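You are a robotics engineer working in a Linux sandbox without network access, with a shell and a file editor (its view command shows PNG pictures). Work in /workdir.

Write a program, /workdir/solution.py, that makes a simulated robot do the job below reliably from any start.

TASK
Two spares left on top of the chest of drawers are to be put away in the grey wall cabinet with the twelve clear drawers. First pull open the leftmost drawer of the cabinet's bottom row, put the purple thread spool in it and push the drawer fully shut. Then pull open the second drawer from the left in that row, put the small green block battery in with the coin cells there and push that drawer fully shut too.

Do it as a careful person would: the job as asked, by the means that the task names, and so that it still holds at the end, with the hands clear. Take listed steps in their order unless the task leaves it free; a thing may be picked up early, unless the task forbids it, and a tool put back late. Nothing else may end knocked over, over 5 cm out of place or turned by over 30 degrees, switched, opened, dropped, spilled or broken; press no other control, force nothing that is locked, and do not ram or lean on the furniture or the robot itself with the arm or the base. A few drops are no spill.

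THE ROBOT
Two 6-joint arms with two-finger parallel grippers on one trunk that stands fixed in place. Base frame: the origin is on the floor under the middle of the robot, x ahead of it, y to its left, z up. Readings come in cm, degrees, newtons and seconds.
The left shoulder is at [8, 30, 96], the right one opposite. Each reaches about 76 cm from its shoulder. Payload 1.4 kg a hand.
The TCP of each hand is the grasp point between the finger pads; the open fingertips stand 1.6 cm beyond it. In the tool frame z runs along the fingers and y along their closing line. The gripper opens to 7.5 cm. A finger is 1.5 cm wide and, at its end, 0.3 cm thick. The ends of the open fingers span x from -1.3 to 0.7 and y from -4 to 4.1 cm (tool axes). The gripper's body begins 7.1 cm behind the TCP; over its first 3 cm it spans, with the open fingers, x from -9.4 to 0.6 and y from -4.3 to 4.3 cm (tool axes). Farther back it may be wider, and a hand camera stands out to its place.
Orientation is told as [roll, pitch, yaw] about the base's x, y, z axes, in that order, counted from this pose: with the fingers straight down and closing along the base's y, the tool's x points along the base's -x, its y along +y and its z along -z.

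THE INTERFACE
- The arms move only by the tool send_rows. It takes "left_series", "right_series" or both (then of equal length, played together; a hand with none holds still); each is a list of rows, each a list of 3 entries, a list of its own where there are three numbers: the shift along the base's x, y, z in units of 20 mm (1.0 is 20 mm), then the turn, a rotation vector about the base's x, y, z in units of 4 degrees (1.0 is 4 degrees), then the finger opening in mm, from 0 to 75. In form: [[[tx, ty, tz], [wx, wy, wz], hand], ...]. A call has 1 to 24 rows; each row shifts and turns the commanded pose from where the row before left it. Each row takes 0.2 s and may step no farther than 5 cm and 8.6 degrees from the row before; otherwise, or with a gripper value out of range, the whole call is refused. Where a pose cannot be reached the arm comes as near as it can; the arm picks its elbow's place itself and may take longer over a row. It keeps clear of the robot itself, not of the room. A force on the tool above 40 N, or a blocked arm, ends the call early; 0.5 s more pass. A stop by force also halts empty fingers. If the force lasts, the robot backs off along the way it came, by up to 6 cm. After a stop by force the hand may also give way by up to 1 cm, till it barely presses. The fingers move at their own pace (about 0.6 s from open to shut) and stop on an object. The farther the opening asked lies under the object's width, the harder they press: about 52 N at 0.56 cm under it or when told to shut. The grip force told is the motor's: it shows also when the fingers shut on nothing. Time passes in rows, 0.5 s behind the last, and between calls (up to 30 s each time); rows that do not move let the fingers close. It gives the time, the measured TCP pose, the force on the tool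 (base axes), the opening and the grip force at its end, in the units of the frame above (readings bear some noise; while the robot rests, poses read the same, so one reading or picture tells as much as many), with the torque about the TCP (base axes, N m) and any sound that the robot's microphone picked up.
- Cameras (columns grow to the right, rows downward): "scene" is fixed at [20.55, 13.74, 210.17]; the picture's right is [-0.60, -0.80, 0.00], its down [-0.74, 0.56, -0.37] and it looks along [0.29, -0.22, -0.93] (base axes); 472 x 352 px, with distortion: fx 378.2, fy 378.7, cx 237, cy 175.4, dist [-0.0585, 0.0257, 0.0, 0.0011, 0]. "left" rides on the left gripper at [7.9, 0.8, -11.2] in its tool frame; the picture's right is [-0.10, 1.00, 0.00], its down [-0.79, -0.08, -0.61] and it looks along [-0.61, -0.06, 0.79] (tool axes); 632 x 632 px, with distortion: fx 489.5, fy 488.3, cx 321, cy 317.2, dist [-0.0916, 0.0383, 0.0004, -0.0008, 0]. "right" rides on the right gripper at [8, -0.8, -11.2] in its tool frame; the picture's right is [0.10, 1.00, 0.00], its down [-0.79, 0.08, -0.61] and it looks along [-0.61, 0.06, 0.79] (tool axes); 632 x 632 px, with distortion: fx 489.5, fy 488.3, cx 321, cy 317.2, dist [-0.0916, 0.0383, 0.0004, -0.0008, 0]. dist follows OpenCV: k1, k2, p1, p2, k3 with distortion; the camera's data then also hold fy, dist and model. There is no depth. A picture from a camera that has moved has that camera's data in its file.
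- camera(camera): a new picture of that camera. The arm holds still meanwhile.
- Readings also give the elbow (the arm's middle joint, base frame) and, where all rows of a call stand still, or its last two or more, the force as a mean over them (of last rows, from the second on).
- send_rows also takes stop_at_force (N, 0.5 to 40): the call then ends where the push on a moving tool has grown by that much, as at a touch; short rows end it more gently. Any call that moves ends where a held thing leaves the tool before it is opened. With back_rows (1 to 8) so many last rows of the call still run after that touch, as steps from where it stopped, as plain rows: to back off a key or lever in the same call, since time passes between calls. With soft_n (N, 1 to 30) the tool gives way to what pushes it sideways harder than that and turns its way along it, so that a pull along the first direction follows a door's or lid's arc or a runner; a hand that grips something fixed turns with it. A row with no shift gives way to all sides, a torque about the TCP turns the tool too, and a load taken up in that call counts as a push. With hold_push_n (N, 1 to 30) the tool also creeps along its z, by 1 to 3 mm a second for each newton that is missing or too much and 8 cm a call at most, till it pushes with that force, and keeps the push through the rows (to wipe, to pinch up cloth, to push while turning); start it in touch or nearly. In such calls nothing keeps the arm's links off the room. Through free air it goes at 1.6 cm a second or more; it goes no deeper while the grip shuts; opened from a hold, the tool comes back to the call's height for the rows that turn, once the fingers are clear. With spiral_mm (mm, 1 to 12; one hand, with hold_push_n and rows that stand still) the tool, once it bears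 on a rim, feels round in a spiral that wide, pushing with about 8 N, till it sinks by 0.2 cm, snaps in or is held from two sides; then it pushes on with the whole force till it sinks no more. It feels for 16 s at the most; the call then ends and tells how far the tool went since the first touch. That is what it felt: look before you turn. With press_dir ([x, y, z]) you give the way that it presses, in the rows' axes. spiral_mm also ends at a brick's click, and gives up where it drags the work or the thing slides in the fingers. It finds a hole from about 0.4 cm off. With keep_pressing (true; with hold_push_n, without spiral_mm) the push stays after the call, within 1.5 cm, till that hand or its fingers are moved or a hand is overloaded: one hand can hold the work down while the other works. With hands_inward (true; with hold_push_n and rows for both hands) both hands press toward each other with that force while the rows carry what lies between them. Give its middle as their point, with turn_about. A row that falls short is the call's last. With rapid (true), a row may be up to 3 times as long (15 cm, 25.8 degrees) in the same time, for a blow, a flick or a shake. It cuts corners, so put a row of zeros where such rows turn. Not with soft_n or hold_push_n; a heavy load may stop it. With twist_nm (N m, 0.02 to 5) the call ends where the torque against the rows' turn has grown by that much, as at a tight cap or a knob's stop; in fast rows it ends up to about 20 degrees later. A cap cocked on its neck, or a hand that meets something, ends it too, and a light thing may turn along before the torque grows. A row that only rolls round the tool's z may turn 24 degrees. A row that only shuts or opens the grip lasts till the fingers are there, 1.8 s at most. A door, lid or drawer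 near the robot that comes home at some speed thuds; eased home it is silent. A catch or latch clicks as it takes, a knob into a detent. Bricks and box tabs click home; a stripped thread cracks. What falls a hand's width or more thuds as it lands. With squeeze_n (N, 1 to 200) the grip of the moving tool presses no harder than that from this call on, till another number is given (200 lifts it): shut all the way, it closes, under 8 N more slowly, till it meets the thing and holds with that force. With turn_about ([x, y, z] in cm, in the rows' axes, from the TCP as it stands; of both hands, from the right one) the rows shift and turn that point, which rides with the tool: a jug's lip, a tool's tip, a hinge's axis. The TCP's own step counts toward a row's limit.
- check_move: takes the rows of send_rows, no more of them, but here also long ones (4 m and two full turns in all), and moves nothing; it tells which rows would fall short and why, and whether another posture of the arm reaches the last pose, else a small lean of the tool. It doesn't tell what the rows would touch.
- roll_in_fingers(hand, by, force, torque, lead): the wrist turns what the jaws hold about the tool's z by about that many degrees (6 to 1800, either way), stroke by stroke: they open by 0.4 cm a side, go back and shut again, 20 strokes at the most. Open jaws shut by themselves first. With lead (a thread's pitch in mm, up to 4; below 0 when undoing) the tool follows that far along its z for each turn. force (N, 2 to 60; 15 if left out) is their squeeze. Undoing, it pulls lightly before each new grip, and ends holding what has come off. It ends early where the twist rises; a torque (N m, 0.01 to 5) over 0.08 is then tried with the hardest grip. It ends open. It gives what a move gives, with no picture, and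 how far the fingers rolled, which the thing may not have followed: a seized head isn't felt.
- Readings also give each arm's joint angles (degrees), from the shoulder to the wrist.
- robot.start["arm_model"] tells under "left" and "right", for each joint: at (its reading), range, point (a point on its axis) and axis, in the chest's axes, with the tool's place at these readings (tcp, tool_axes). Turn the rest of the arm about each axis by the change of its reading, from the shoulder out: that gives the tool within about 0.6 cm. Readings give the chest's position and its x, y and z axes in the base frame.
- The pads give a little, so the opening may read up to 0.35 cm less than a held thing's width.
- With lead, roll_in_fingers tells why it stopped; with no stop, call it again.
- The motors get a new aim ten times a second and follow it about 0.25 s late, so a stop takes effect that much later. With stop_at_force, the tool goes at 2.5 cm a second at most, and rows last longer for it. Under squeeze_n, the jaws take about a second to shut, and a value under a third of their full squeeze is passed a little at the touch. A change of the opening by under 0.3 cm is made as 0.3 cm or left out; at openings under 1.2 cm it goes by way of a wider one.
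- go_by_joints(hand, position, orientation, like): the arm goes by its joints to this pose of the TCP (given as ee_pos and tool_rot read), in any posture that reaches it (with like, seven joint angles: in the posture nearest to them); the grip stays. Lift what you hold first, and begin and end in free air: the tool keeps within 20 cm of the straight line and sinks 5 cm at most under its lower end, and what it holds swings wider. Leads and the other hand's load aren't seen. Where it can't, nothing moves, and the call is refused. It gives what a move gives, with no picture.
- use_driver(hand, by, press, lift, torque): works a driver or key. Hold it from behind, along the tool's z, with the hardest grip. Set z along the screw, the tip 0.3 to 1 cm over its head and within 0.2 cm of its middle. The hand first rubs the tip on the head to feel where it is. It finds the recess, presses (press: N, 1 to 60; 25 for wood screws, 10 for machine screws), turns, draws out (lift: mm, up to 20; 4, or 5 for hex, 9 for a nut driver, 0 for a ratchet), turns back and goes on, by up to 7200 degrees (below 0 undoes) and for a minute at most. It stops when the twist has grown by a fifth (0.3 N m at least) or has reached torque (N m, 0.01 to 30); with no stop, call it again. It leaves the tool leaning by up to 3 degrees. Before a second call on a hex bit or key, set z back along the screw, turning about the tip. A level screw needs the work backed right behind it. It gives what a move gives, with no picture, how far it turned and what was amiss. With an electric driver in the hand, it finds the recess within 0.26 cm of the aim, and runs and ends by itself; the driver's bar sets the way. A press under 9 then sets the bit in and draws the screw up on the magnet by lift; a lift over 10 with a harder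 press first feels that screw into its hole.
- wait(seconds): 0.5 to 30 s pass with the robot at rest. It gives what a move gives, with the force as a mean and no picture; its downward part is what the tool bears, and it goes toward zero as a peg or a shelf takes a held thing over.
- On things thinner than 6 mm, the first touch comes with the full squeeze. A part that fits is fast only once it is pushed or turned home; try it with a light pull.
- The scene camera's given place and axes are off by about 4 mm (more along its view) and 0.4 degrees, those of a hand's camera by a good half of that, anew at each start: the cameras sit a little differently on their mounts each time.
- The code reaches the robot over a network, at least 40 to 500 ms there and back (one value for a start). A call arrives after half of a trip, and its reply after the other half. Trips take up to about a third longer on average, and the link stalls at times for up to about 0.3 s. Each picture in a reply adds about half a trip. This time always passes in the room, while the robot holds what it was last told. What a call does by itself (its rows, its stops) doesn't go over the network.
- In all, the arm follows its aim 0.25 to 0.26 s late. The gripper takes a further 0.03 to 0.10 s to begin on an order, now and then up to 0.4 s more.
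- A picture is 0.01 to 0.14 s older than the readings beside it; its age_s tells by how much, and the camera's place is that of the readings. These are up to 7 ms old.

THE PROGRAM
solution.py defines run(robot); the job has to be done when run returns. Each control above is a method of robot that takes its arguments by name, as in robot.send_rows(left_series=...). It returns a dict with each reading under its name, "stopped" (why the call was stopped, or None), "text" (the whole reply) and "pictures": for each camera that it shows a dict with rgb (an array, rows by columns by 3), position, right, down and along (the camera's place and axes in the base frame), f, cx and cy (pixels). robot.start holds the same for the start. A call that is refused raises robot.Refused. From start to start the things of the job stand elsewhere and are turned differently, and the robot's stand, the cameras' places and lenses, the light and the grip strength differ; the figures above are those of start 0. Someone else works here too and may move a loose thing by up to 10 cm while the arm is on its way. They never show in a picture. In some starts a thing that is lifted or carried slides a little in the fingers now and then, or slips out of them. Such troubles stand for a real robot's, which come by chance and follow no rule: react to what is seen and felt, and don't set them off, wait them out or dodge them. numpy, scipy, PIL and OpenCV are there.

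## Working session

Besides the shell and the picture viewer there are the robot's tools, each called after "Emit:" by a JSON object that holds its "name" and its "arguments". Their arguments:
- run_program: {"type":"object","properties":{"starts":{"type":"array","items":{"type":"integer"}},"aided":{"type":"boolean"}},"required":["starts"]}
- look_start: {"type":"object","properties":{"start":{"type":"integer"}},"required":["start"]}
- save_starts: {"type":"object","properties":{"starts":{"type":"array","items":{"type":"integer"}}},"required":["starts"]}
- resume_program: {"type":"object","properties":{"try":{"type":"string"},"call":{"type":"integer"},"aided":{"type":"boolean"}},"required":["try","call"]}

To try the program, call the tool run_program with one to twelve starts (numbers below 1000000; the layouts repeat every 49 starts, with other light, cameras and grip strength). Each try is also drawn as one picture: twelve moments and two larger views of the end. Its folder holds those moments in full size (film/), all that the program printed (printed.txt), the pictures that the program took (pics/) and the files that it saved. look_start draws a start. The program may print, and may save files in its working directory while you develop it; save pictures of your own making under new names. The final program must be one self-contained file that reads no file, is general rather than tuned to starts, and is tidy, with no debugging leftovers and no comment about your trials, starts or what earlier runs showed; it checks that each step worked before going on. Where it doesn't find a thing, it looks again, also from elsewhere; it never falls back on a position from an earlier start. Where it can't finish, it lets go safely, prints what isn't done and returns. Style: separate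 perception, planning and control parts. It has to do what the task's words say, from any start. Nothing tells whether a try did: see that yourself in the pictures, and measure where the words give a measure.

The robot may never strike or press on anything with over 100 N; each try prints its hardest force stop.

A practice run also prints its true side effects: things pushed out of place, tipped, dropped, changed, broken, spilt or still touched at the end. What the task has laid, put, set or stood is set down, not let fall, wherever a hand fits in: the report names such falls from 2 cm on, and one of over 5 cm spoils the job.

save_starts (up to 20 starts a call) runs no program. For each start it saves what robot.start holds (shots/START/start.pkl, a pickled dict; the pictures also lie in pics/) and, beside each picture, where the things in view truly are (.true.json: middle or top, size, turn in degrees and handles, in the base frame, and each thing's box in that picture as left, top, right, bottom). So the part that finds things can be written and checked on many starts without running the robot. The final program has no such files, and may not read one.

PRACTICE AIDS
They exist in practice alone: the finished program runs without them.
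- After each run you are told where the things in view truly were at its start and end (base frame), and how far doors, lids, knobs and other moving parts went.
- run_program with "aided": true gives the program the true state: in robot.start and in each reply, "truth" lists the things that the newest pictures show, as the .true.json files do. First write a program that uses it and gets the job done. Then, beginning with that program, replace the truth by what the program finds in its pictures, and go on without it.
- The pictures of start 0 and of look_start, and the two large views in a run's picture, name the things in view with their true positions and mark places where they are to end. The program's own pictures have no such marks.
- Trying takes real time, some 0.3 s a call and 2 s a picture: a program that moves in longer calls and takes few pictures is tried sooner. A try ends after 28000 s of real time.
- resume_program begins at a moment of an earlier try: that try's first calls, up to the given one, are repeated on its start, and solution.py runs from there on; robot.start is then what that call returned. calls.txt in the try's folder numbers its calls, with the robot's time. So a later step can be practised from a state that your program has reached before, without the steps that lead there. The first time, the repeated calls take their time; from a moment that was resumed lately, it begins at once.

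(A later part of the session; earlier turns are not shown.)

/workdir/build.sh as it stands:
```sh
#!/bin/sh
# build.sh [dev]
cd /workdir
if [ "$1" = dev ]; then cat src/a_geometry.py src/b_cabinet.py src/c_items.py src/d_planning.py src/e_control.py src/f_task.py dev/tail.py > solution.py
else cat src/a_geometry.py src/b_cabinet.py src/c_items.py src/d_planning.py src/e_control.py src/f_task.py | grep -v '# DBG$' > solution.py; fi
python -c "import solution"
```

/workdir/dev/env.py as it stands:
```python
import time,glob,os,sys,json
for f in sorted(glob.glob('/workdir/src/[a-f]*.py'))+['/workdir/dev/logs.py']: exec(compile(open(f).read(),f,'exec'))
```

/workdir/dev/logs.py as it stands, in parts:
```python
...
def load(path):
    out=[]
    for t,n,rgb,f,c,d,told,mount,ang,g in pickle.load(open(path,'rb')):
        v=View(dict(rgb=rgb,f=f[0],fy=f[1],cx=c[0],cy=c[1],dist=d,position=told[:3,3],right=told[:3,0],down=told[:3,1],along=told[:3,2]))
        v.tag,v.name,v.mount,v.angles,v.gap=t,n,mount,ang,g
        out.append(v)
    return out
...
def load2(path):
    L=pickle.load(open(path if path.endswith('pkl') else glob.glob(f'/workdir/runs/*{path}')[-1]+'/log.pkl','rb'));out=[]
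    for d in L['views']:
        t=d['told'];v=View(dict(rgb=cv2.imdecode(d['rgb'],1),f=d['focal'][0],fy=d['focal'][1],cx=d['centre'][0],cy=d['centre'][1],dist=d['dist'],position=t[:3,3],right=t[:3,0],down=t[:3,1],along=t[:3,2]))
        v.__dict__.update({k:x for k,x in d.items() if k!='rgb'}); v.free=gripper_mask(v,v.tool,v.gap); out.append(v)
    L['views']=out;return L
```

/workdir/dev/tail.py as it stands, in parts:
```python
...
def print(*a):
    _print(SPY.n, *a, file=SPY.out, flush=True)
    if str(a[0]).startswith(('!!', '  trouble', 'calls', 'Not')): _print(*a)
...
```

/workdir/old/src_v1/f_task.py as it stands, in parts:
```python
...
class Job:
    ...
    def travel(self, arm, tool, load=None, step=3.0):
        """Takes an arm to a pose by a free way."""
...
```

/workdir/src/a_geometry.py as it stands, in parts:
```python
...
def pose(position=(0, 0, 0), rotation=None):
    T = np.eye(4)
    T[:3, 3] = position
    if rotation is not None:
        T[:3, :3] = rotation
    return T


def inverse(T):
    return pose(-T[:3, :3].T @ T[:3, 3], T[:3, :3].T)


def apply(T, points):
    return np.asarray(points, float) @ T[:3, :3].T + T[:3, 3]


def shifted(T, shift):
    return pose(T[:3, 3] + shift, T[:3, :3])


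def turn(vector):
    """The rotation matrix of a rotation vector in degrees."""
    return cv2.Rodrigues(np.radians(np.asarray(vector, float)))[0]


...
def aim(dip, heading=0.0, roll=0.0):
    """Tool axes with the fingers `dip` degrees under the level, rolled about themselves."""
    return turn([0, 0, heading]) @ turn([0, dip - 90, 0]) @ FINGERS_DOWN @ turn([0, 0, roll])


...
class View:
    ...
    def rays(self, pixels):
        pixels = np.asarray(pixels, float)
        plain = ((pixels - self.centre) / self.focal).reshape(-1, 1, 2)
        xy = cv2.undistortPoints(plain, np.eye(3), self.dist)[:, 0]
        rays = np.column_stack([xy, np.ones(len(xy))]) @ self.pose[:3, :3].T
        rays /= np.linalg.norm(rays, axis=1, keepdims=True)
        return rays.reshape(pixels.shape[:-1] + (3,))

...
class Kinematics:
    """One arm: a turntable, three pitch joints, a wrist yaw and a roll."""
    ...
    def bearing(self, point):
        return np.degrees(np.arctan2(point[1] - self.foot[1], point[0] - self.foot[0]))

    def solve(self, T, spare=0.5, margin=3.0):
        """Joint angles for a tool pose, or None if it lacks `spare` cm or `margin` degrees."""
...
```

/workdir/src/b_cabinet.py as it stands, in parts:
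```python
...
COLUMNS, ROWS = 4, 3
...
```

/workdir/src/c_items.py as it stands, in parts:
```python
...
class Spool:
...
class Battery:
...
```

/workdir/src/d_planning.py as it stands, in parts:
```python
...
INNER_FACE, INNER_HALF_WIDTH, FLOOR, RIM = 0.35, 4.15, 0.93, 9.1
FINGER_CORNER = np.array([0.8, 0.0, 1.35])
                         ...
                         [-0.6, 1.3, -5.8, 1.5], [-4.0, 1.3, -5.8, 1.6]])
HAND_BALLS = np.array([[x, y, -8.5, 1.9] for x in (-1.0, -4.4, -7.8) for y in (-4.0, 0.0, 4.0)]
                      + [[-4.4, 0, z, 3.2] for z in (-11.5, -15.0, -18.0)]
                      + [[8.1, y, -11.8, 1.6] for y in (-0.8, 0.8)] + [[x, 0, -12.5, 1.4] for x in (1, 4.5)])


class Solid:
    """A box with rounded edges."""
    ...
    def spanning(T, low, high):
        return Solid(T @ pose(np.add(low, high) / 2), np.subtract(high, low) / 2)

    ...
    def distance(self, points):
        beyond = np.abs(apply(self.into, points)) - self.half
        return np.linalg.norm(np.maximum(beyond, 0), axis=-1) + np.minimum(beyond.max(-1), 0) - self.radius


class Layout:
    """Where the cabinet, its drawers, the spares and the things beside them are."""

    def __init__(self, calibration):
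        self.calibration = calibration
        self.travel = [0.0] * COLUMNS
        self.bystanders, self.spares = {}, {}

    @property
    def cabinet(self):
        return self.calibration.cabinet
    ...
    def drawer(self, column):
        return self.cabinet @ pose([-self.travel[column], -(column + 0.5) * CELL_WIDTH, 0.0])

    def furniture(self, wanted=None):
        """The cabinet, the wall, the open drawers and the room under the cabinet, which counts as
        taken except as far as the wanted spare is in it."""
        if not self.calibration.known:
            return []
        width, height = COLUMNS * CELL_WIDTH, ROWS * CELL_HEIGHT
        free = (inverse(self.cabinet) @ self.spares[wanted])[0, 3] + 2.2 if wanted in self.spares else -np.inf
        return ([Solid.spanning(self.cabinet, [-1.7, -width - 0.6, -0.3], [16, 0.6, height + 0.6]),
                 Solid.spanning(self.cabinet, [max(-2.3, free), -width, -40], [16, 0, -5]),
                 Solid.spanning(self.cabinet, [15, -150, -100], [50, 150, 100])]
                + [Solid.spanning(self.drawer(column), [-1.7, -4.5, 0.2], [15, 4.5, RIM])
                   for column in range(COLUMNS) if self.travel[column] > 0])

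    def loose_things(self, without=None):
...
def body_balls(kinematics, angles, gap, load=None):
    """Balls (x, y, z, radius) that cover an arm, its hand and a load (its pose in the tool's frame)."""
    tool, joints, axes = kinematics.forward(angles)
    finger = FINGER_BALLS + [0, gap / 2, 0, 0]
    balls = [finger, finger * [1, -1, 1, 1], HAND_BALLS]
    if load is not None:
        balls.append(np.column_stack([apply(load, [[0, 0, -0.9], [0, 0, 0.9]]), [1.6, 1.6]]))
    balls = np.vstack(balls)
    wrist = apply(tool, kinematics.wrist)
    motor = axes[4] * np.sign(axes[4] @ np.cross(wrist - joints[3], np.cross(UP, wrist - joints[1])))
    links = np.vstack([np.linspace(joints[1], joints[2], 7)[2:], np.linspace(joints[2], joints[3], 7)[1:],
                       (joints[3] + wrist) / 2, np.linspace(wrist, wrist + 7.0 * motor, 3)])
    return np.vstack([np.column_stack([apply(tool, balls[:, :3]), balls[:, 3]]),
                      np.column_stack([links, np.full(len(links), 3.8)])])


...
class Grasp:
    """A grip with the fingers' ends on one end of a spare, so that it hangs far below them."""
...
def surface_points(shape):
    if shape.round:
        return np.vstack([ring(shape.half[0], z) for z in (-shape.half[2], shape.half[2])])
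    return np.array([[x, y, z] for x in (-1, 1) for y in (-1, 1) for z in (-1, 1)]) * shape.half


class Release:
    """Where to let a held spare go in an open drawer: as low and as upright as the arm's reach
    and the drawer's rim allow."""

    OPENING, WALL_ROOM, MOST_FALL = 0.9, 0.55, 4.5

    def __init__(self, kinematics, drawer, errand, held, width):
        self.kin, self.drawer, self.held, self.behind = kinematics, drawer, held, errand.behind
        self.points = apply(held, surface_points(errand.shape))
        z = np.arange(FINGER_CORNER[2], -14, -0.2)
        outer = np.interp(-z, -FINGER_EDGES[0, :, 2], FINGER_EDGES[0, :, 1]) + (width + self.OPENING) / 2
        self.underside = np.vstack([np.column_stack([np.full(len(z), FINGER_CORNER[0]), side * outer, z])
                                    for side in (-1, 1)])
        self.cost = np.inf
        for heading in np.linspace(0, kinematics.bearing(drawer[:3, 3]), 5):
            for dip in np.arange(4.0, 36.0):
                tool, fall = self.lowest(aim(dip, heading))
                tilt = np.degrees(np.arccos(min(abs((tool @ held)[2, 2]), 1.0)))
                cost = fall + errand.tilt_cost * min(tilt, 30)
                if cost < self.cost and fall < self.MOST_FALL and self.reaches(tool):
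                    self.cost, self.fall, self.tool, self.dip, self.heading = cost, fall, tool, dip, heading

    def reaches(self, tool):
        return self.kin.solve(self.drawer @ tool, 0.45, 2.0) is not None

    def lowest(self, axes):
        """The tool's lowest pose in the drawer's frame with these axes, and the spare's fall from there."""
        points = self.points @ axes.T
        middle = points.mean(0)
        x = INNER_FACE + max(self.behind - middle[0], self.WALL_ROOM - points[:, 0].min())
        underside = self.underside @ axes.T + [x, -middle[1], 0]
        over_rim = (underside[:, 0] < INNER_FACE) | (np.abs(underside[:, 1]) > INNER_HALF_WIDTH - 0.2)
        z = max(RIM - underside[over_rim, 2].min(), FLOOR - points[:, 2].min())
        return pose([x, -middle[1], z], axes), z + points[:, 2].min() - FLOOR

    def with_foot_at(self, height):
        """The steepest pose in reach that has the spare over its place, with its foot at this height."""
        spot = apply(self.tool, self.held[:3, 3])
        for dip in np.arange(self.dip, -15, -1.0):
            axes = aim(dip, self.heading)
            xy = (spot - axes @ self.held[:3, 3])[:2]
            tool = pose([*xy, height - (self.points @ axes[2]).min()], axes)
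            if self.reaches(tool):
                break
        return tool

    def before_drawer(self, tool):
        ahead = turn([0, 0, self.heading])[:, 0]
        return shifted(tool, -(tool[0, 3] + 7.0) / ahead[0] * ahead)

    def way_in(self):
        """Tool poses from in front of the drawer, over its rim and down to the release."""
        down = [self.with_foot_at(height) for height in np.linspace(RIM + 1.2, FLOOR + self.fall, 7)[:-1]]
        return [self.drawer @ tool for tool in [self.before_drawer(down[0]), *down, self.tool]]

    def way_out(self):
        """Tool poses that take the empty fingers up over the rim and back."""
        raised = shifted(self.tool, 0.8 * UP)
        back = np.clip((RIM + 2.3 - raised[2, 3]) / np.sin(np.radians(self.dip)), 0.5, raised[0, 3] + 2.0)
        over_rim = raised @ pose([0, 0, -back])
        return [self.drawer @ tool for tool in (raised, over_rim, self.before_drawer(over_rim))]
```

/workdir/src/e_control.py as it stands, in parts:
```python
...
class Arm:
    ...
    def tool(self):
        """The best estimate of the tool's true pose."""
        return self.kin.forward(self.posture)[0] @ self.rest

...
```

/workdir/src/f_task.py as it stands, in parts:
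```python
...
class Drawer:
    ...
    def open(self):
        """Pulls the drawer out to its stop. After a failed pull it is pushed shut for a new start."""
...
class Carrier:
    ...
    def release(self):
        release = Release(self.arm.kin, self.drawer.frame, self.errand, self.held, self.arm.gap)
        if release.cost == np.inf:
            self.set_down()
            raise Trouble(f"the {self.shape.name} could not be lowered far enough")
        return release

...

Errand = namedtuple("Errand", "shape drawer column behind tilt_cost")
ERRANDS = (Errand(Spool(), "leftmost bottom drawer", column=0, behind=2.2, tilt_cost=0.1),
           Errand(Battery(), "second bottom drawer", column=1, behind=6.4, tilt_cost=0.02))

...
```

View /workdir/dev/z.png

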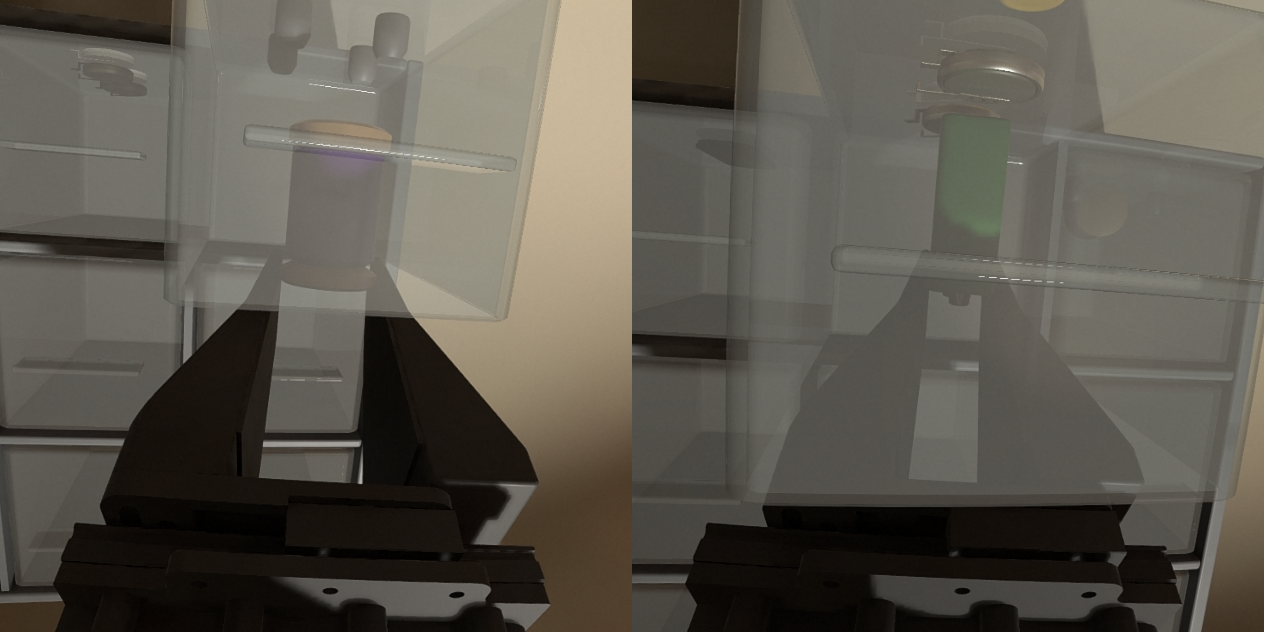

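```bash
cd /workdir && python - <<'EOF'
exec(open('/workdir/dev/env.py').read())
L=load2('021_start494'); V=[v for v in L['views'] if v.tag.startswith('put_in')]
for v,pts in ((V[0],[(415,320),(470,385),(525,447),(537,482),(245,312),(138,415),(103,495),(112,488),(450,490),(75,527),(533,548),(55,580),(548,600)]),(V[2],[(1128-632,445),(1143-632,480),(800-632,400),(775-632,490),(765-632,505),(707-632,525),(1165-632,548)])):
    print(v.name,v.gap)
    o=apply(inverse(v.tool),v.pose[:3,3])
    for p in pts:
        r=v.rays(np.array(p,float))@v.tool[:3,:3]; q=o+r*(0.8-o[0])/r[0]; print('  ',p,q, 'outer',round(abs(q[1])-v.gap/2,2))
EOF
```

```text
right 2.67
   (415, 320) [ 0.8   2.2  -1.71] outer 0.86
   (470, 385) [ 0.8   3.08 -3.88] outer 1.74
   (525, 447) [ 0.8   3.79 -5.48] outer 2.45
   (537, 482) [ 0.8   3.76 -6.26] outer 2.42
   (245, 312) [ 0.8  -1.97 -1.92] outer 0.63
   (138, 415) [ 0.8  -3.54 -5.28] outer 2.21
   (103, 495) [ 0.8  -3.62 -6.96] outer 2.29
   (112, 488) [ 0.8  -3.52 -6.83] outer 2.19
   (450, 490) [ 0.8   2.09 -6.49] outer 0.75
   (75, 527) [ 0.8  -3.86 -7.53] outer 2.52
   (533, 548) [ 0.8   3.25 -7.51] outer 1.92
   (55, 580) [ 0.8  -3.84 -8.32] outer 2.5
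   (548, 600) [ 0.8   3.22 -8.31] outer 1.88
right 1.65
   (496, 445) [ 0.8   3.19 -5.45] outer 2.36
   (511, 480) [ 0.8   3.25 -6.23] outer 2.43
   (168, 400) [ 0.8  -3.11 -4.85] outer 2.28
   (143, 490) [ 0.8  -3.05 -6.81] outer 2.22
   (133, 505) [ 0.8  -3.13 -7.09] outer 2.3
   (75, 525) [ 0.8  -3.89 -7.49] outer 3.07
   (533, 548) [ 0.8   3.24 -7.49] outer 2.41
```

```bash
cd /workdir && cp -r src old/src_v6 && python - <<'EOF'
s=open('src/d_planning.py').read()
i=s.index('class Release:')
s=s[:i]+'''class Release:
    """Where to let a held spare go in an open drawer: as low as the arm's reach and the rim allow,
    and if possible behind the drawer's contents, where it cannot tumble into them."""

    OPENING, WALL_ROOM, ENTRY, MOST_FALL = 0.9, 0.55, 3.0, 4.5

    def __init__(self, kinematics, drawer, errand, held, width):
        self.kin, self.drawer, self.held = kinematics, drawer, held
        self.points = apply(held, surface_points(errand.shape))
        self.underside = hand_underside(width + self.OPENING)
        self.cost = np.inf
        for rank, behind in enumerate(errand.places):
            for heading in np.linspace(0, kinematics.bearing(drawer[:3, 3]), 5):
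                for dip in np.arange(2.0, 36.0):
                    tool, fall = self.lowest(aim(dip, heading), behind)
                    cost = fall + 1.5 * rank + 0.01 * abs(heading)
                    if cost < self.cost and fall < self.MOST_FALL and self.possible(tool):
                        self.cost, self.fall, self.tool = cost, fall, tool
                        self.dip, self.heading = dip, heading

    def possible(self, tool):
        """Whether a pose is in reach and keeps the hand's camera off the drawer."""
        room = drawer_solid(np.eye(4)).distance(apply(tool, CAMERA_BALLS[:, :3])) - CAMERA_BALLS[:, 3]
        return room.min() > 0.2 and self.kin.solve(self.drawer @ tool, 0.45, 2.0) is not None

    def lowest(self, axes, behind):
        """The tool's lowest pose in the drawer's frame with these axes and the spare's foot so far
        behind the drawer's front, and the spare's fall from there."""
        points = self.points @ axes.T
        foot = points[points[:, 2] < points[:, 2].mean()].mean(0)
        x = INNER_FACE + max(behind - foot[0], self.WALL_ROOM - points[:, 0].min())
        underside = self.underside @ axes.T + [x, -foot[1], 0]
        over_rim = (underside[:, 0] < INNER_FACE) | (np.abs(underside[:, 1]) > INNER_HALF_WIDTH - 0.2)
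        z = max(RIM - underside[over_rim, 2].min(), FLOOR - points[:, 2].min())
        return pose([x, -foot[1], z], axes), z + points[:, 2].min() - FLOOR

    def on_the_way(self, share):
        """The steepest possible pose so far along the spare's way from over the rim to its place."""
        spot = apply(self.tool, self.held[:3, 3])
        spot[0] -= (1 - share) * max(spot[0] - self.ENTRY, 0)
        height = (1 - share) * (RIM + 1.2) + share * (FLOOR + self.fall)
        for dip in np.arange(self.dip, -15, -1.0):
            axes = aim(dip, self.heading)
            xy = (spot - axes @ self.held[:3, 3])[:2]
            tool = pose([*xy, height - (self.points @ axes[2]).min()], axes)
            if self.possible(tool):
                break
        return tool

    def before_drawer(self, tool):
        ahead = turn([0, 0, self.heading])[:, 0]
        return shifted(tool, -(tool[0, 3] + 7.0) / ahead[0] * ahead)

    def way_in(self):
        """Tool poses from in front of the drawer, over its rim and down to the release."""
        down = [self.on_the_way(share) for share in np.linspace(0, 1, 7)[:-1]]
        return [self.drawer @ tool for tool in [self.before_drawer(down[0]), *down, self.tool]]

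    def way_out(self):
        """Tool poses that take the empty fingers up over the rim and back."""
        raised = shifted(self.tool, [-0.4, 0, 0.8])
        back = np.clip((RIM + 2.3 - raised[2, 3]) / np.sin(np.radians(self.dip)), 0.5, raised[0, 3] + 2.0)
        over_rim = raised @ pose([0, 0, -back])
        return [self.drawer @ tool for tool in (raised, over_rim, self.before_drawer(over_rim))]
'''
s=s.replace('''

class Release:''','''

def hand_underside(gap):
    """Points along the outer edges of the flat side of the fingers and of the gripper's body."""
    z = np.arange(FINGER_CORNER[2], -14, -0.2)
    y = np.where(z > -7.1, gap / 2 + np.interp(z, [-5.35, -1.38, 1.3], [2.35, 0.64, 0.16]), 4.3)
    return np.vstack([np.column_stack([np.full(len(z), FINGER_CORNER[0]), side * y, z]) for side in (-1, 1)])


class Release:''')
old='''HAND_BALLS = np.array([[x, y, -8.5, 1.9] for x in (-1.0, -4.4, -7.8) for y in (-4.0, 0.0, 4.0)]
                      + [[-4.4, 0, z, 3.2] for z in (-11.5, -15.0, -18.0)]
                      + [[8.1, y, -11.8, 1.6] for y in (-0.8, 0.8)] + [[x, 0, -12.5, 1.4] for x in (1, 4.5)])
'''
assert old in s
s=s.replace(old,'''HAND_BALLS = np.array([[x, y, -8.5, 1.9] for x in (-1.0, -4.4, -7.8) for y in (-4.0, 0.0, 4.0)]
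                      + [[-4.4, 0, z, 3.2] for z in (-11.5, -15.0, -18.0)] + [[1.0, 0, -12.5, 1.4]])
CAMERA_BALLS = np.array([[8.1, -0.8, -11.8, 1.6], [8.1, 0.8, -11.8, 1.6], [4.5, 0, -12.5, 1.4]])
''').replace('finger * [1, -1, 1, 1], HAND_BALLS]','finger * [1, -1, 1, 1], HAND_BALLS, CAMERA_BALLS]')
old='''                + [Solid.spanning(self.drawer(column), [-1.7, -4.5, 0.2], [15, 4.5, RIM])
                   for column in range(COLUMNS) if self.travel[column] > 0])
'''
assert old in s
s=s.replace(old,'''                + [drawer_solid(self.drawer(column)) for column in range(COLUMNS) if self.travel[column] > 0])
''').replace('''

class Layout:''','''

def drawer_solid(frame):
    return Solid.spanning(frame, [-1.7, -4.5, 0.2], [15, 4.5, RIM])


class Layout:''')
open('src/d_planning.py','w').write(s)
s=open('src/f_task.py').read()
s=s.replace('"shape drawer column behind tilt_cost"','"shape drawer column places"').replace('behind=2.2, tilt_cost=0.1','places=(10.0, 2.2)').replace('behind=6.4, tilt_cost=0.02','places=(9.5, 6.8)')
open('src/f_task.py','w').write(s)
EOF
./build.sh; cat > dev/t13.py <<'EOF'
exec(open('/workdir/dev/env.py').read())
L=pickle.load(open('/workdir/runs/022_start999/log.pkl','rb')); st=L['start']
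chest=pose(st["chest position"], np.array(st["chest axes"]).T)
kins={n:Kinematics(st['arm_model'][n],chest) for n in('left','right')}
Release.MOST_FALL=9
for sp,col,places,w in ((Spool(),0,(2.2,9.3,10),2.8),(Battery(),1,(6.8,8.5,9.5),2.6)):
 for gd in (25,36):
  T=pose([45,0,86+sp.half[2]],turn([0,0,90])); g=Grasp(sp,T,gd,0); held=inverse(g.tool(T))@T; print(sp.name,gd,places)
  for x in (59,64):
   for y in (-3.4,1.6,6.5,11.6):
    dr=pose([x+.8-12.5,y-9.7*col,113.27]); row=[]
    for behind in places:
        rs=[Release(kins[n],dr,Errand(sp,'',0,(behind,)),held,w) for n in kins]
        row.append(' '.join(f"{r.fall:.1f}@{r.dip:2.0f}/{r.heading:3.0f}" if r.cost<np.inf else '----------' for r in rs))
    print(f'{x} {y:5}',' | '.join(row))
EOF
python dev/t13.py
```

```text
thread spool 25 (2.2, 9.3, 10)
59  -3.4 3.9@13/  0 3.7@22/  0 | 3.7@ 7/  0 2.9@16/  0 | 3.8@ 6/  0 3.0@15/  0
59   1.6 3.8@20/  0 3.8@16/  0 | 3.1@14/  0 3.4@10/  0 | 3.2@13/  0 3.5@ 9/  0
59   6.5 3.6@25/  0 4.0@ 9/  0 | 2.7@19/  0 3.9@ 7/ 10 | 2.8@18/  0 4.0@ 6/ 10
59  11.6 3.1@30/  0 4.2@ 6/ 11 | 2.3@24/  0 4.2@ 3/ 23 | 2.4@23/  0 4.2@ 4/ 34
64  -3.4 4.1@ 8/  0 3.8@16/  0 | 4.2@ 3/ -9 3.6@ 8/  0 | 4.3@ 2/ -9 3.7@ 7/  0
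64   1.6 3.9@14/  0 4.0@10/  0 | 3.8@ 6/  0 4.0@ 5/  9 | 3.9@ 5/  0 4.1@ 4/  9
64   6.5 3.8@20/  0 4.2@ 7/ 10 | 3.2@12/  0 4.3@ 2/ 19 | 3.3@11/  0 4.3@ 2/ 29
64  11.6 3.6@24/  0 4.3@ 4/ 21 | 2.9@16/  0 ---------- | 3.0@15/  0 ----------
thread spool 36 (2.2, 9.3, 10)
59  -3.4 3.9@13/  0 3.6@22/  0 | 3.6@ 8/  0 2.7@17/  0 | 3.7@ 7/  0 2.8@16/  0
59   1.6 3.7@20/  0 3.8@16/  0 | 2.9@15/  0 3.3@11/  0 | 3.0@14/  0 3.4@10/  0
59   6.5 3.4@25/  0 4.0@14/ 10 | 2.4@20/  0 3.9@ 8/ 10 | 2.5@19/  0 4.0@ 7/ 10
59  11.6 3.3@30/  0 4.2@ 7/ 11 | 2.0@25/  0 4.2@ 5/ 23 | 2.1@24/  0 4.3@ 4/ 23
64  -3.4 4.0@12/ -9 3.8@16/  0 | 4.1@ 7/-18 3.4@10/  0 | 4.2@ 6/-18 3.5@ 9/  0
64   1.6 3.9@14/  0 4.0@10/  0 | 3.6@ 8/  0 3.9@ 7/  9 | 3.7@ 7/  0 4.1@ 5/  9
64   6.5 3.7@19/  0 4.2@ 8/ 10 | 3.1@13/  0 4.3@ 3/ 19 | 3.2@12/  0 4.4@ 2/ 19
64  11.6 3.5@24/  0 4.3@ 5/ 21 | 2.6@18/  0 ---------- | 2.7@17/  0 ----------
block battery 25 (6.8, 8.5, 9.5)
59  -3.4 4.1@ 5/-23 1.6@28/  0 | 4.2@ 5/-35 1.9@26/  0 | 4.3@ 3/-35 2.0@25/  0
59   1.6 3.8@ 8/-11 2.0@24/  0 | 4.0@ 6/-11 2.2@22/  0 | 3.9@ 8/-21 2.3@21/  0
59   6.5 3.2@11/  0 2.5@19/  0 | 3.4@ 9/  0 2.6@17/  0 | 3.7@ 7/  0 2.8@15/  0
59  11.6 2.6@17/  0 3.1@12/  0 | 2.8@15/  0 3.3@10/  0 | 2.9@14/  0 3.4@ 9/  0
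64  -3.4 ---------- 2.3@21/  0 | ---------- 2.5@19/  0 | ---------- 2.6@17/  0
64   1.6 4.2@ 4/-20 2.6@17/  0 | 4.3@ 3/-30 2.8@15/  0 | ---------- 3.0@13/  0
64   6.5 3.9@ 7/ -9 3.1@12/  0 | 4.0@ 5/ -9 3.3@10/  0 | 4.2@ 3/ -9 3.5@ 8/  0
64  11.6 3.2@11/  0 3.7@ 9/  9 | 3.5@ 8/  0 3.9@ 6/  9 | 3.7@ 7/  0 4.0@ 5/  9
block battery 36 (6.8, 8.5, 9.5)
59  -3.4 4.3@ 6/-23 1.4@30/  0 | 4.4@ 4/-23 1.6@27/  0 | 4.5@ 3/-23 1.7@26/  0
59   1.6 3.9@ 9/-11 1.8@25/  0 | 4.1@ 7/-11 2.0@23/  0 | 4.1@ 6/-11 2.1@22/  0
59   6.5 3.4@11/  0 2.3@20/  0 | 3.4@10/  0 2.5@18/  0 | 3.7@ 8/  0 2.6@17/  0
59  11.6 2.4@19/  0 3.2@13/  0 | 2.7@16/  0 3.3@11/  0 | 2.8@15/  0 3.4@10/  0
64  -3.4 ---------- 2.0@23/  0 | ---------- 2.3@20/  0 | ---------- 2.4@19/  0
64   1.6 4.3@ 5/-20 2.4@19/  0 | 4.5@ 3/-20 2.7@16/  0 | 4.5@ 3/-30 2.8@15/  0
64   6.5 3.9@ 9/ -9 3.2@13/  0 | 4.1@ 6/ -9 3.3@11/  0 | 4.2@ 5/ -9 3.5@ 9/  0
64  11.6 3.3@12/  0 3.7@10/  9 | 3.5@ 9/  0 3.9@ 8/  9 | 3.7@ 8/  0 4.1@ 6/  9
```

```bash
cd /workdir && ./build.sh dev
```

```text
(no output)
```

Emit:
{"name": "run_program", "arguments": {"starts": [983,992,993,996,999,494], "aided": true}}

```text
start 983: the program ran to its end; ended at 254 s after 171 calls; force stops 0; side effects: none; picture: runs/023_start983/film.png
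truly, at the start (base frame, cm): bottom left parts cabinet drawer middle [72.3, 1.6, 117.0], slid to 0.0 (shut 0.0, open 12.5); thread spool middle [56.6, 2.9, 88.1], turned -109.0 degrees; bottom second parts cabinet drawer middle [72.3, -8.1, 117.0], slid to 0.0 (shut 0.0, open 12.5); block battery middle [49.2, -0.2, 88.4], turned 16.0 degrees; used battery box middle [48.8, -19.0, 90.0], turned -84.0 degrees; steel parts dish middle [56.8, -40.0, 88.1], turned -90.0 degrees; flux remover bottle middle [60.8, 12.0, 97.2], turned -70.0 degrees; flux remover bottle trigger middle [59.8, 14.9, 104.0], turned to -0.0 degrees (shut 0.0, open 20.0); top chest drawer middle [51.4, -13.0, 69.1], slid to 0.0 (shut 0.0, open 34.3); measuring jug middle [63.0, 57.0, 82.2], turned 30.0 degrees; water bottle middle [65.8, -5.0, 96.6], turned -90.0 degrees
truly, at the end (base frame, cm): bottom left parts cabinet drawer middle [72.3, 1.6, 117.0], slid to -0.0 (shut 0.0, open 12.5); thread spool middle [75.4, 0.1, 115.6], turned -112.0 degrees; bottom left parts cabinet drawer inside top [72.5, 1.6, 114.2], turned -90.0 degrees; bottom second parts cabinet drawer middle [72.3, -8.1, 117.0], slid to -0.0 (shut 0.0, open 12.5); block battery middle [72.5, -10.7, 115.5], turned 166.0 degrees; bottom second parts cabinet drawer inside top [72.5, -8.1, 114.2], turned -90.0 degrees; used battery box middle [48.8, -19.0, 90.0], turned -84.0 degrees; steel parts dish middle [56.8, -40.0, 88.1], turned -90.0 degrees; flux remover bottle trigger middle [59.8, 14.9, 104.0], turned to -0.0 degrees (shut 0.0, open 20.0); flux remover bottle middle [60.8, 12.0, 97.2], turned -70.0 degrees
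truly, parts that move: bottom left parts cabinet drawer slides from 0 (shut) to 125 (open) mm: 0 at the start, 0 to 124.8 on the way, -0 at the end; bottom second parts cabinet drawer slides from 0 (shut) to 125 (open) mm: 0 at the start, 0 to 124.8 on the way, -0 at the end; flux remover bottle trigger turns from 0 (shut) to 20 (open) degrees: -0 at the start, -0 to -0 on the way, -0 at the end; top chest drawer slides from 0 (shut) to 343 (open) mm: 0 at the start, 0 to 0 on the way, 0 at the end; bottom right parts cabinet drawer slides from 0 (shut) to 125 (open) mm: 0 at the start, 0 to 0 on the way, 0 at the end; middle left parts cabinet drawer slides from 0 (shut) to 125 (open) mm: 0 at the start, 0 to 0 on the way, 0 at the end; middle second parts cabinet drawer slides from 0 (shut) to 125 (open) mm: 0 at the start, 0 to 0 on the way, 0 at the end; top left parts cabinet drawer slides from 0 (shut) to 125 (open) mm: 0 at the start, 0 to 0 on the way, 0 at the end
  trouble: the thread spool is not where it was seen
calls 171 robot time 254.2 cpu 14.8

start 992: the program ran to its end; ended at 252 s after 142 calls; force stops 0; side effects: none; picture: runs/023_start992/film.png
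truly, at the start (base frame, cm): bottom left parts cabinet drawer middle [67.3, 1.6, 117.0], slid to 0.0 (shut 0.0, open 12.5); thread spool middle [45.8, -1.1, 88.1], turned -36.0 degrees; bottom second parts cabinet drawer middle [67.3, -8.1, 117.0], slid to 0.0 (shut 0.0, open 12.5); block battery middle [40.7, -5.1, 88.4], turned 52.0 degrees; steel parts dish middle [44.5, -40.0, 88.1], turned -90.0 degrees; used battery box middle [36.5, -19.0, 90.0], turned -84.0 degrees; flux remover bottle middle [55.8, 12.0, 97.2], turned -70.0 degrees; flux remover bottle trigger middle [54.8, 14.9, 104.0], turned to -0.0 degrees (shut 0.0, open 20.0); measuring jug middle [58.0, 57.0, 82.2], turned 30.0 degrees; top chest drawer middle [46.4, -13.0, 69.1], slid to 0.0 (shut 0.0, open 34.3); water bottle middle [60.8, -5.0, 96.6], turned -90.0 degrees; lid middle [60.8, -5.0, 107.0], turned -90.0 degrees
truly, at the end (base frame, cm): bottom left parts cabinet drawer middle [67.3, 1.6, 117.0], slid to -0.0 (shut 0.0, open 12.5); thread spool middle [71.2, 1.7, 116.3], turned -43.0 degrees; bottom second parts cabinet drawer middle [67.3, -8.1, 117.0], slid to -0.0 (shut 0.0, open 12.5); block battery middle [71.7, -7.9, 115.0], turned 112.0 degrees; used battery box middle [36.5, -19.0, 90.0], turned -84.0 degrees; steel parts dish middle [44.5, -40.0, 88.1], turned -90.0 degrees; flux remover bottle trigger middle [54.8, 14.9, 104.0], turned to -0.0 degrees (shut 0.0, open 20.0); flux remover bottle middle [55.8, 12.0, 97.2], turned -70.0 degrees; bottom right parts cabinet drawer middle [67.3, -27.5, 117.0], slid to 0.0 (shut 0.0, open 12.5); sensor cover middle [67.5, -17.9, 114.3], turned 0.0 degrees; lid middle [60.8, -5.0, 107.0], turned -90.0 degrees; bottom third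 parts cabinet drawer middle [67.3, -17.8, 117.0], slid to 0.0 (shut 0.0, open 12.5); middle right parts cabinet drawer middle [67.3, -27.5, 126.7], slid to 0.0 (shut 0.0, open 12.5)
truly, parts that move: bottom left parts cabinet drawer slides from 0 (shut) to 125 (open) mm: 0 at the start, 0 to 124.8 on the way, -0 at the end; bottom second parts cabinet drawer slides from 0 (shut) to 125 (open) mm: 0 at the start, 0 to 124.8 on the way, -0 at the end; flux remover bottle trigger turns from 0 (shut) to 20 (open) degrees: -0 at the start, -0 to -0 on the way, -0 at the end; top chest drawer slides from 0 (shut) to 343 (open) mm: 0 at the start, 0 to 0 on the way, 0 at the end; bottom right parts cabinet drawer slides from 0 (shut) to 125 (open) mm: 0 at the start, 0 to 0 on the way, 0 at the end; bottom third parts cabinet drawer slides from 0 (shut) to 125 (open) mm: 0 at the start, 0 to 0 on the way, 0 at the end; middle right parts cabinet drawer slides from 0 (shut) to 125 (open) mm: 0 at the start, 0 to 0 on the way, 0 at the end; middle third parts cabinet drawer slides from 0 (shut) to 125 (open) mm: 0 at the start, 0 to 0 on the way, 0 at the end
calls 142 robot time 252.1 cpu 12.7

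start 993: the program ran to its end; ended at 266 s after 134 calls; force stops 0; side effects: none; picture: runs/023_start993/film.png
truly, at the start (base frame, cm): bottom left parts cabinet drawer middle [72.3, -3.4, 117.0], slid to 0.0 (shut 0.0, open 12.5); thread spool middle [44.6, -2.3, 88.1], turned -112.0 degrees; bottom second parts cabinet drawer middle [72.3, -13.1, 117.0], slid to 0.0 (shut 0.0, open 12.5); block battery middle [49.5, -11.5, 88.4], turned -108.0 degrees; used battery box middle [42.7, -24.0, 90.0], turned -84.0 degrees; steel parts dish middle [50.7, -45.0, 88.1], turned -90.0 degrees; top chest drawer middle [51.4, -18.0, 69.1], slid to 0.0 (shut 0.0, open 34.3); water bottle middle [65.8, -10.0, 96.6], turned -90.0 degrees; lid middle [65.8, -10.0, 107.0], turned -90.0 degrees; measuring jug middle [63.0, 52.0, 82.2], turned 30.0 degrees; flux remover bottle trigger middle [59.8, 9.9, 104.0], turned to -0.0 degrees (shut 0.0, open 20.0); flux remover bottle middle [60.8, 7.0, 97.2], turned -70.0 degrees; ultrasonic bath lid middle [19.8, 56.0, 85.1], turned to -0.0 degrees (shut 0.0, open 105.0); ultrasonic bath cord middle [33.7, 60.0, 76.6]; sensor cover middle [72.5, -32.6, 114.3], turned 0.0 degrees; ultrasonic bath middle [18.0, 56.0, 79.8], turned -90.0 degrees
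truly, at the end (base frame, cm): bottom left parts cabinet drawer middle [72.3, -3.4, 117.0], slid to -0.0 (shut 0.0, open 12.5); thread spool middle [77.0, -3.3, 115.6], turned -86.0 degrees; bottom left parts cabinet drawer inside top [72.5, -3.4, 114.2], turned -90.0 degrees; bottom second parts cabinet drawer middle [72.3, -13.1, 117.0], slid to -0.0 (shut 0.0, open 12.5); block battery middle [74.1, -13.8, 115.5], turned 27.0 degrees; used battery box middle [42.7, -24.0, 90.0], turned -84.0 degrees; ultrasonic bath lid middle [19.8, 56.0, 85.1], turned to -0.0 degrees (shut 0.0, open 105.0); steel parts dish middle [50.7, -45.0, 88.1], turned -90.0 degrees; ultrasonic bath middle [18.0, 56.0, 79.8], turned -90.0 degrees; flux remover bottle trigger middle [59.8, 9.9, 104.0], turned to -0.0 degrees (shut 0.0, open 20.0); ultrasonic bath cord middle [33.7, 60.0, 76.6]
truly, parts that move: bottom left parts cabinet drawer slides from 0 (shut) to 125 (open) mm: 0 at the start, 0 to 124.8 on the way, -0 at the end; bottom second parts cabinet drawer slides from 0 (shut) to 125 (open) mm: 0 at the start, 0 to 124.8 on the way, -0 at the end; top chest drawer slides from 0 (shut) to 343 (open) mm: 0 at the start, 0 to 0 on the way, 0 at the end; flux remover bottle trigger turns from 0 (shut) to 20 (open) degrees: -0 at the start, -0 to -0 on the way, -0 at the end; ultrasonic bath lid turns from 0 (shut) to 105 (open) degrees: -0 at the start, -0 to -0 on the way, -0 at the end; bottom right parts cabinet drawer slides from 0 (shut) to 125 (open) mm: 0 at the start, 0 to 0 on the way, 0 at the end; bottom third parts cabinet drawer slides from 0 (shut) to 125 (open) mm: 0 at the start, 0 to 0 on the way, 0 at the end; middle right parts cabinet drawer slides from 0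 (shut) to 125 (open) mm: 0 at the start, 0 to 0 on the way, 0 at the end
calls 134 robot time 265.7 cpu 15.7

start 996: the program ran to its end; ended at 257 s after 141 calls; force stops 0; side effects: none; picture: runs/023_start996/film.png
truly, at the start (base frame, cm): bottom left parts cabinet drawer middle [72.3, 6.5, 117.0], slid to 0.0 (shut 0.0, open 12.5); thread spool middle [48.0, 23.3, 88.1], turned -51.0 degrees; bottom second parts cabinet drawer middle [72.3, -3.2, 117.0], slid to 0.0 (shut 0.0, open 12.5); block battery middle [41.1, 1.9, 88.4], turned -11.0 degrees; steel parts dish middle [57.2, -35.0, 88.1], turned -90.0 degrees; used battery box middle [49.2, -14.0, 90.0], turned -84.0 degrees; flux remover bottle middle [60.8, 17.0, 97.2], turned -70.0 degrees; top chest drawer middle [51.4, -8.0, 69.1], slid to 0.0 (shut 0.0, open 34.3); socket block switch middle [44.5, 60.5, 78.8], slid to 0.0 (shut 0.0, open 1.2); measuring jug middle [63.0, 62.0, 82.2], turned 30.0 degrees; water bottle middle [65.8, 0.0, 96.6], turned -90.0 degrees; lid middle [65.8, 0.0, 107.0], turned -90.0 degrees; bottom right parts cabinet drawer middle [72.3, -22.5, 117.0], slid to 0.0 (shut 0.0, open 12.5)
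truly, at the end (base frame, cm): bottom left parts cabinet drawer middle [72.3, 6.5, 117.0], slid to -0.0 (shut 0.0, open 12.5); thread spool middle [75.9, 4.9, 115.6], turned 88.0 degrees; bottom second parts cabinet drawer middle [72.3, -3.2, 117.0], slid to -0.0 (shut 0.0, open 12.5); block battery middle [75.8, -2.6, 116.6], turned 57.0 degrees; bottom second parts cabinet drawer inside top [72.5, -3.2, 114.2], turned -90.0 degrees; used battery box middle [49.2, -14.0, 90.0], turned -84.0 degrees; steel parts dish middle [57.2, -35.0, 88.1], turned -90.0 degrees; flux remover bottle middle [60.8, 17.0, 97.2], turned -70.0 degrees
truly, parts that move: bottom left parts cabinet drawer slides from 0 (shut) to 125 (open) mm: 0 at the start, 0 to 124.8 on the way, -0 at the end; bottom second parts cabinet drawer slides from 0 (shut) to 125 (open) mm: 0 at the start, 0 to 124.8 on the way, -0 at the end; top chest drawer slides from 0 (shut) to 343 (open) mm: 0 at the start, 0 to 0 on the way, 0 at the end; socket block switch slides from 0 (shut) to 12 (open) mm: 0 at the start, 0 to 0 on the way, 0 at the end; bottom right parts cabinet drawer slides from 0 (shut) to 125 (open) mm: 0 at the start, 0 to 0 on the way, 0 at the end; flux remover bottle trigger turns from 0 (shut) to 20 (open) degrees: -0 at the start, -0 to -0 on the way, -0 at the end; bottom third parts cabinet drawer slides from 0 (shut) to 125 (open) mm: 0 at the start, 0 to 0 on the way, 0 at the end; middle right parts cabinet drawer slides from 0 (shut) to 125 (open) mm: 0 at the start, 0 to 0 on the way, 0 at the end
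calls 141 robot time 257.1 cpu 13.7

start 999: the program ran to its end; ended at 230 s after 138 calls; force stops 0; side effects: none; picture: runs/023_start999/film.png
truly, at the start (base frame, cm): bottom left parts cabinet drawer middle [72.3, 11.6, 117.0], slid to 0.0 (shut 0.0, open 12.5); thread spool middle [48.6, 20.6, 88.1], turned -122.0 degrees; bottom second parts cabinet drawer middle [72.3, 1.9, 117.0], slid to 0.0 (shut 0.0, open 12.5); block battery middle [36.7, 9.0, 88.4], turned -97.0 degrees; steel parts dish middle [53.8, -33.5, 88.1], turned -90.0 degrees; used battery box middle [45.8, -12.5, 90.0], turned -84.0 degrees; flux remover bottle middle [60.8, 22.0, 97.2], turned -70.0 degrees; top chest drawer middle [51.4, -3.0, 69.1], slid to 0.0 (shut 0.0, open 34.3); water bottle middle [65.8, 5.0, 96.6], turned -90.0 degrees; socket block switch middle [44.5, 65.5, 78.8], slid to 0.0 (shut 0.0, open 1.2); lid middle [65.8, 5.0, 107.0], turned -90.0 degrees; measuring jug middle [63.0, 67.0, 82.2], turned 30.0 degrees
truly, at the end (base frame, cm): bottom left parts cabinet drawer middle [72.3, 11.6, 117.0], slid to -0.0 (shut 0.0, open 12.5); thread spool middle [76.4, 11.7, 116.3], turned -92.0 degrees; bottom second parts cabinet drawer middle [72.3, 1.9, 117.0], slid to -0.0 (shut 0.0, open 12.5); block battery middle [75.4, 0.3, 115.5], turned 88.0 degrees; bottom second parts cabinet drawer inside top [72.5, 1.9, 114.2], turned -90.0 degrees; used battery box middle [45.8, -12.5, 90.0], turned -84.0 degrees; steel parts dish middle [53.8, -33.5, 88.1], turned -90.0 degrees; flux remover bottle middle [60.8, 22.0, 97.2], turned -70.0 degrees
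truly, parts that move: bottom left parts cabinet drawer slides from 0 (shut) to 125 (open) mm: 0 at the start, 0 to 124.8 on the way, -0 at the end; bottom second parts cabinet drawer slides from 0 (shut) to 125 (open) mm: 0 at the start, 0 to 124.8 on the way, -0 at the end; top chest drawer slides from 0 (shut) to 343 (open) mm: 0 at the start, 0 to 0 on the way, 0 at the end; socket block switch slides from 0 (shut) to 12 (open) mm: 0 at the start, 0 to 0 on the way, 0 at the end; flux remover bottle trigger turns from 0 (shut) to 20 (open) degrees: -0 at the start, -0 to -0 on the way, -0 at the end; bottom right parts cabinet drawer slides from 0 (shut) to 125 (open) mm: 0 at the start, 0 to 0 on the way, 0 at the end; middle right parts cabinet drawer slides from 0 (shut) to 125 (open) mm: 0 at the start, 0 to 0 on the way, 0 at the end; bottom third parts cabinet drawer slides from 0 (shut) to 125 (open) mm: 0 at the start, 0 to 0 on the way, 0 at the end
calls 138 robot time 229.6 cpu 13.4

start 494: the program ran to its end; ended at 263 s after 140 calls; force stops 0; side effects: none; picture: runs/023_start494/film.png
truly, at the start (base frame, cm): bottom left parts cabinet drawer middle [67.3, -3.4, 117.0], slid to 0.0 (shut 0.0, open 12.5); thread spool middle [37.1, 15.6, 88.1], turned -40.0 degrees; bottom second parts cabinet drawer middle [67.3, -13.1, 117.0], slid to 0.0 (shut 0.0, open 12.5); block battery middle [35.4, -9.8, 88.4], turned 6.0 degrees; bottom second parts cabinet drawer inside top [67.4, -13.1, 114.2], turned -90.0 degrees; used battery box middle [40.8, -26.2, 90.0], turned -84.0 degrees; steel parts dish middle [48.8, -47.2, 88.1], turned -90.0 degrees; top chest drawer middle [46.4, -18.0, 69.1], slid to 0.0 (shut 0.0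, open 34.3); water bottle middle [60.8, -10.0, 96.6], turned -90.0 degrees; measuring jug middle [58.0, 52.0, 82.2], turned 30.0 degrees; flux remover bottle trigger middle [54.8, 9.9, 104.0], turned to -0.0 degrees (shut 0.0, open 20.0); flux remover bottle middle [55.8, 7.0, 97.2], turned -70.0 degrees; lid middle [60.8, -10.0, 107.0], turned -90.0 degrees; sensor cover middle [67.5, -32.6, 114.3], turned 0.0 degrees; sensor cover middle [67.5, -22.9, 114.3], turned 0.0 degrees; bottom right parts cabinet drawer middle [67.3, -32.5, 117.0], slid to 0.0 (shut 0.0, open 12.5)
truly, at the end (base frame, cm): bottom left parts cabinet drawer middle [67.3, -3.4, 117.0], slid to -0.0 (shut 0.0, open 12.5); thread spool middle [71.9, -3.9, 115.6], turned -95.0 degrees; bottom left parts cabinet drawer inside top [67.5, -3.4, 114.2], turned -90.0 degrees; bottom second parts cabinet drawer middle [67.3, -13.1, 117.0], slid to -0.0 (shut 0.0, open 12.5); block battery middle [72.2, -12.6, 115.5], turned -166.0 degrees; bottom second parts cabinet drawer inside top [67.5, -13.1, 114.2], turned -90.0 degrees; used battery box middle [40.8, -26.2, 90.0], turned -84.0 degrees; steel parts dish middle [48.8, -47.2, 88.1], turned -90.0 degrees; flux remover bottle trigger middle [54.8, 9.9, 104.0], turned to -0.0 degrees (shut 0.0, open 20.0); ultrasonic bath lid middle [14.8, 56.0, 85.1], turned to -0.0 degrees (shut 0.0, open 105.0); lid middle [60.8, -10.0, 107.0], turned -90.0 degrees; sensor cover middle [67.5, -32.6, 114.3], turned 0.0 degrees; bottom right parts cabinet drawer middle [67.3, -32.5, 117.0], slid to 0.0 (shut 0.0, open 12.5); ultrasonic bath middle [13.0, 56.0, 79.8], turned -90.0 degrees; flux remover bottle middle [55.8, 7.0, 97.2], turned -70.0 degrees; sensor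 cover middle [67.5, -22.9, 114.3], turned 0.0 degrees
truly, parts that move: bottom left parts cabinet drawer slides from 0 (shut) to 125 (open) mm: 0 at the start, 0 to 124.8 on the way, -0 at the end; bottom second parts cabinet drawer slides from 0 (shut) to 125 (open) mm: 0 at the start, 0 to 124.8 on the way, -0 at the end; top chest drawer slides from 0 (shut) to 343 (open) mm: 0 at the start, 0 to 0 on the way, 0 at the end; flux remover bottle trigger turns from 0 (shut) to 20 (open) degrees: -0 at the start, -0 to -0 on the way, -0 at the end; bottom right parts cabinet drawer slides from 0 (shut) to 125 (open) mm: 0 at the start, 0 to 0 on the way, 0 at the end; bottom third parts cabinet drawer slides from 0 (shut) to 125 (open) mm: 0 at the start, 0 to 0 on the way, 0 at the end; middle right parts cabinet drawer slides from 0 (shut) to 125 (open) mm: 0 at the start, 0 to 0 on the way, 0 at the end; middle third parts cabinet drawer slides from 0 (shut) to 125 (open) mm: 0 at the start, 0 to 0 on the way, 0 at the end
calls 140 robot time 263.1 cpu 13.1
```

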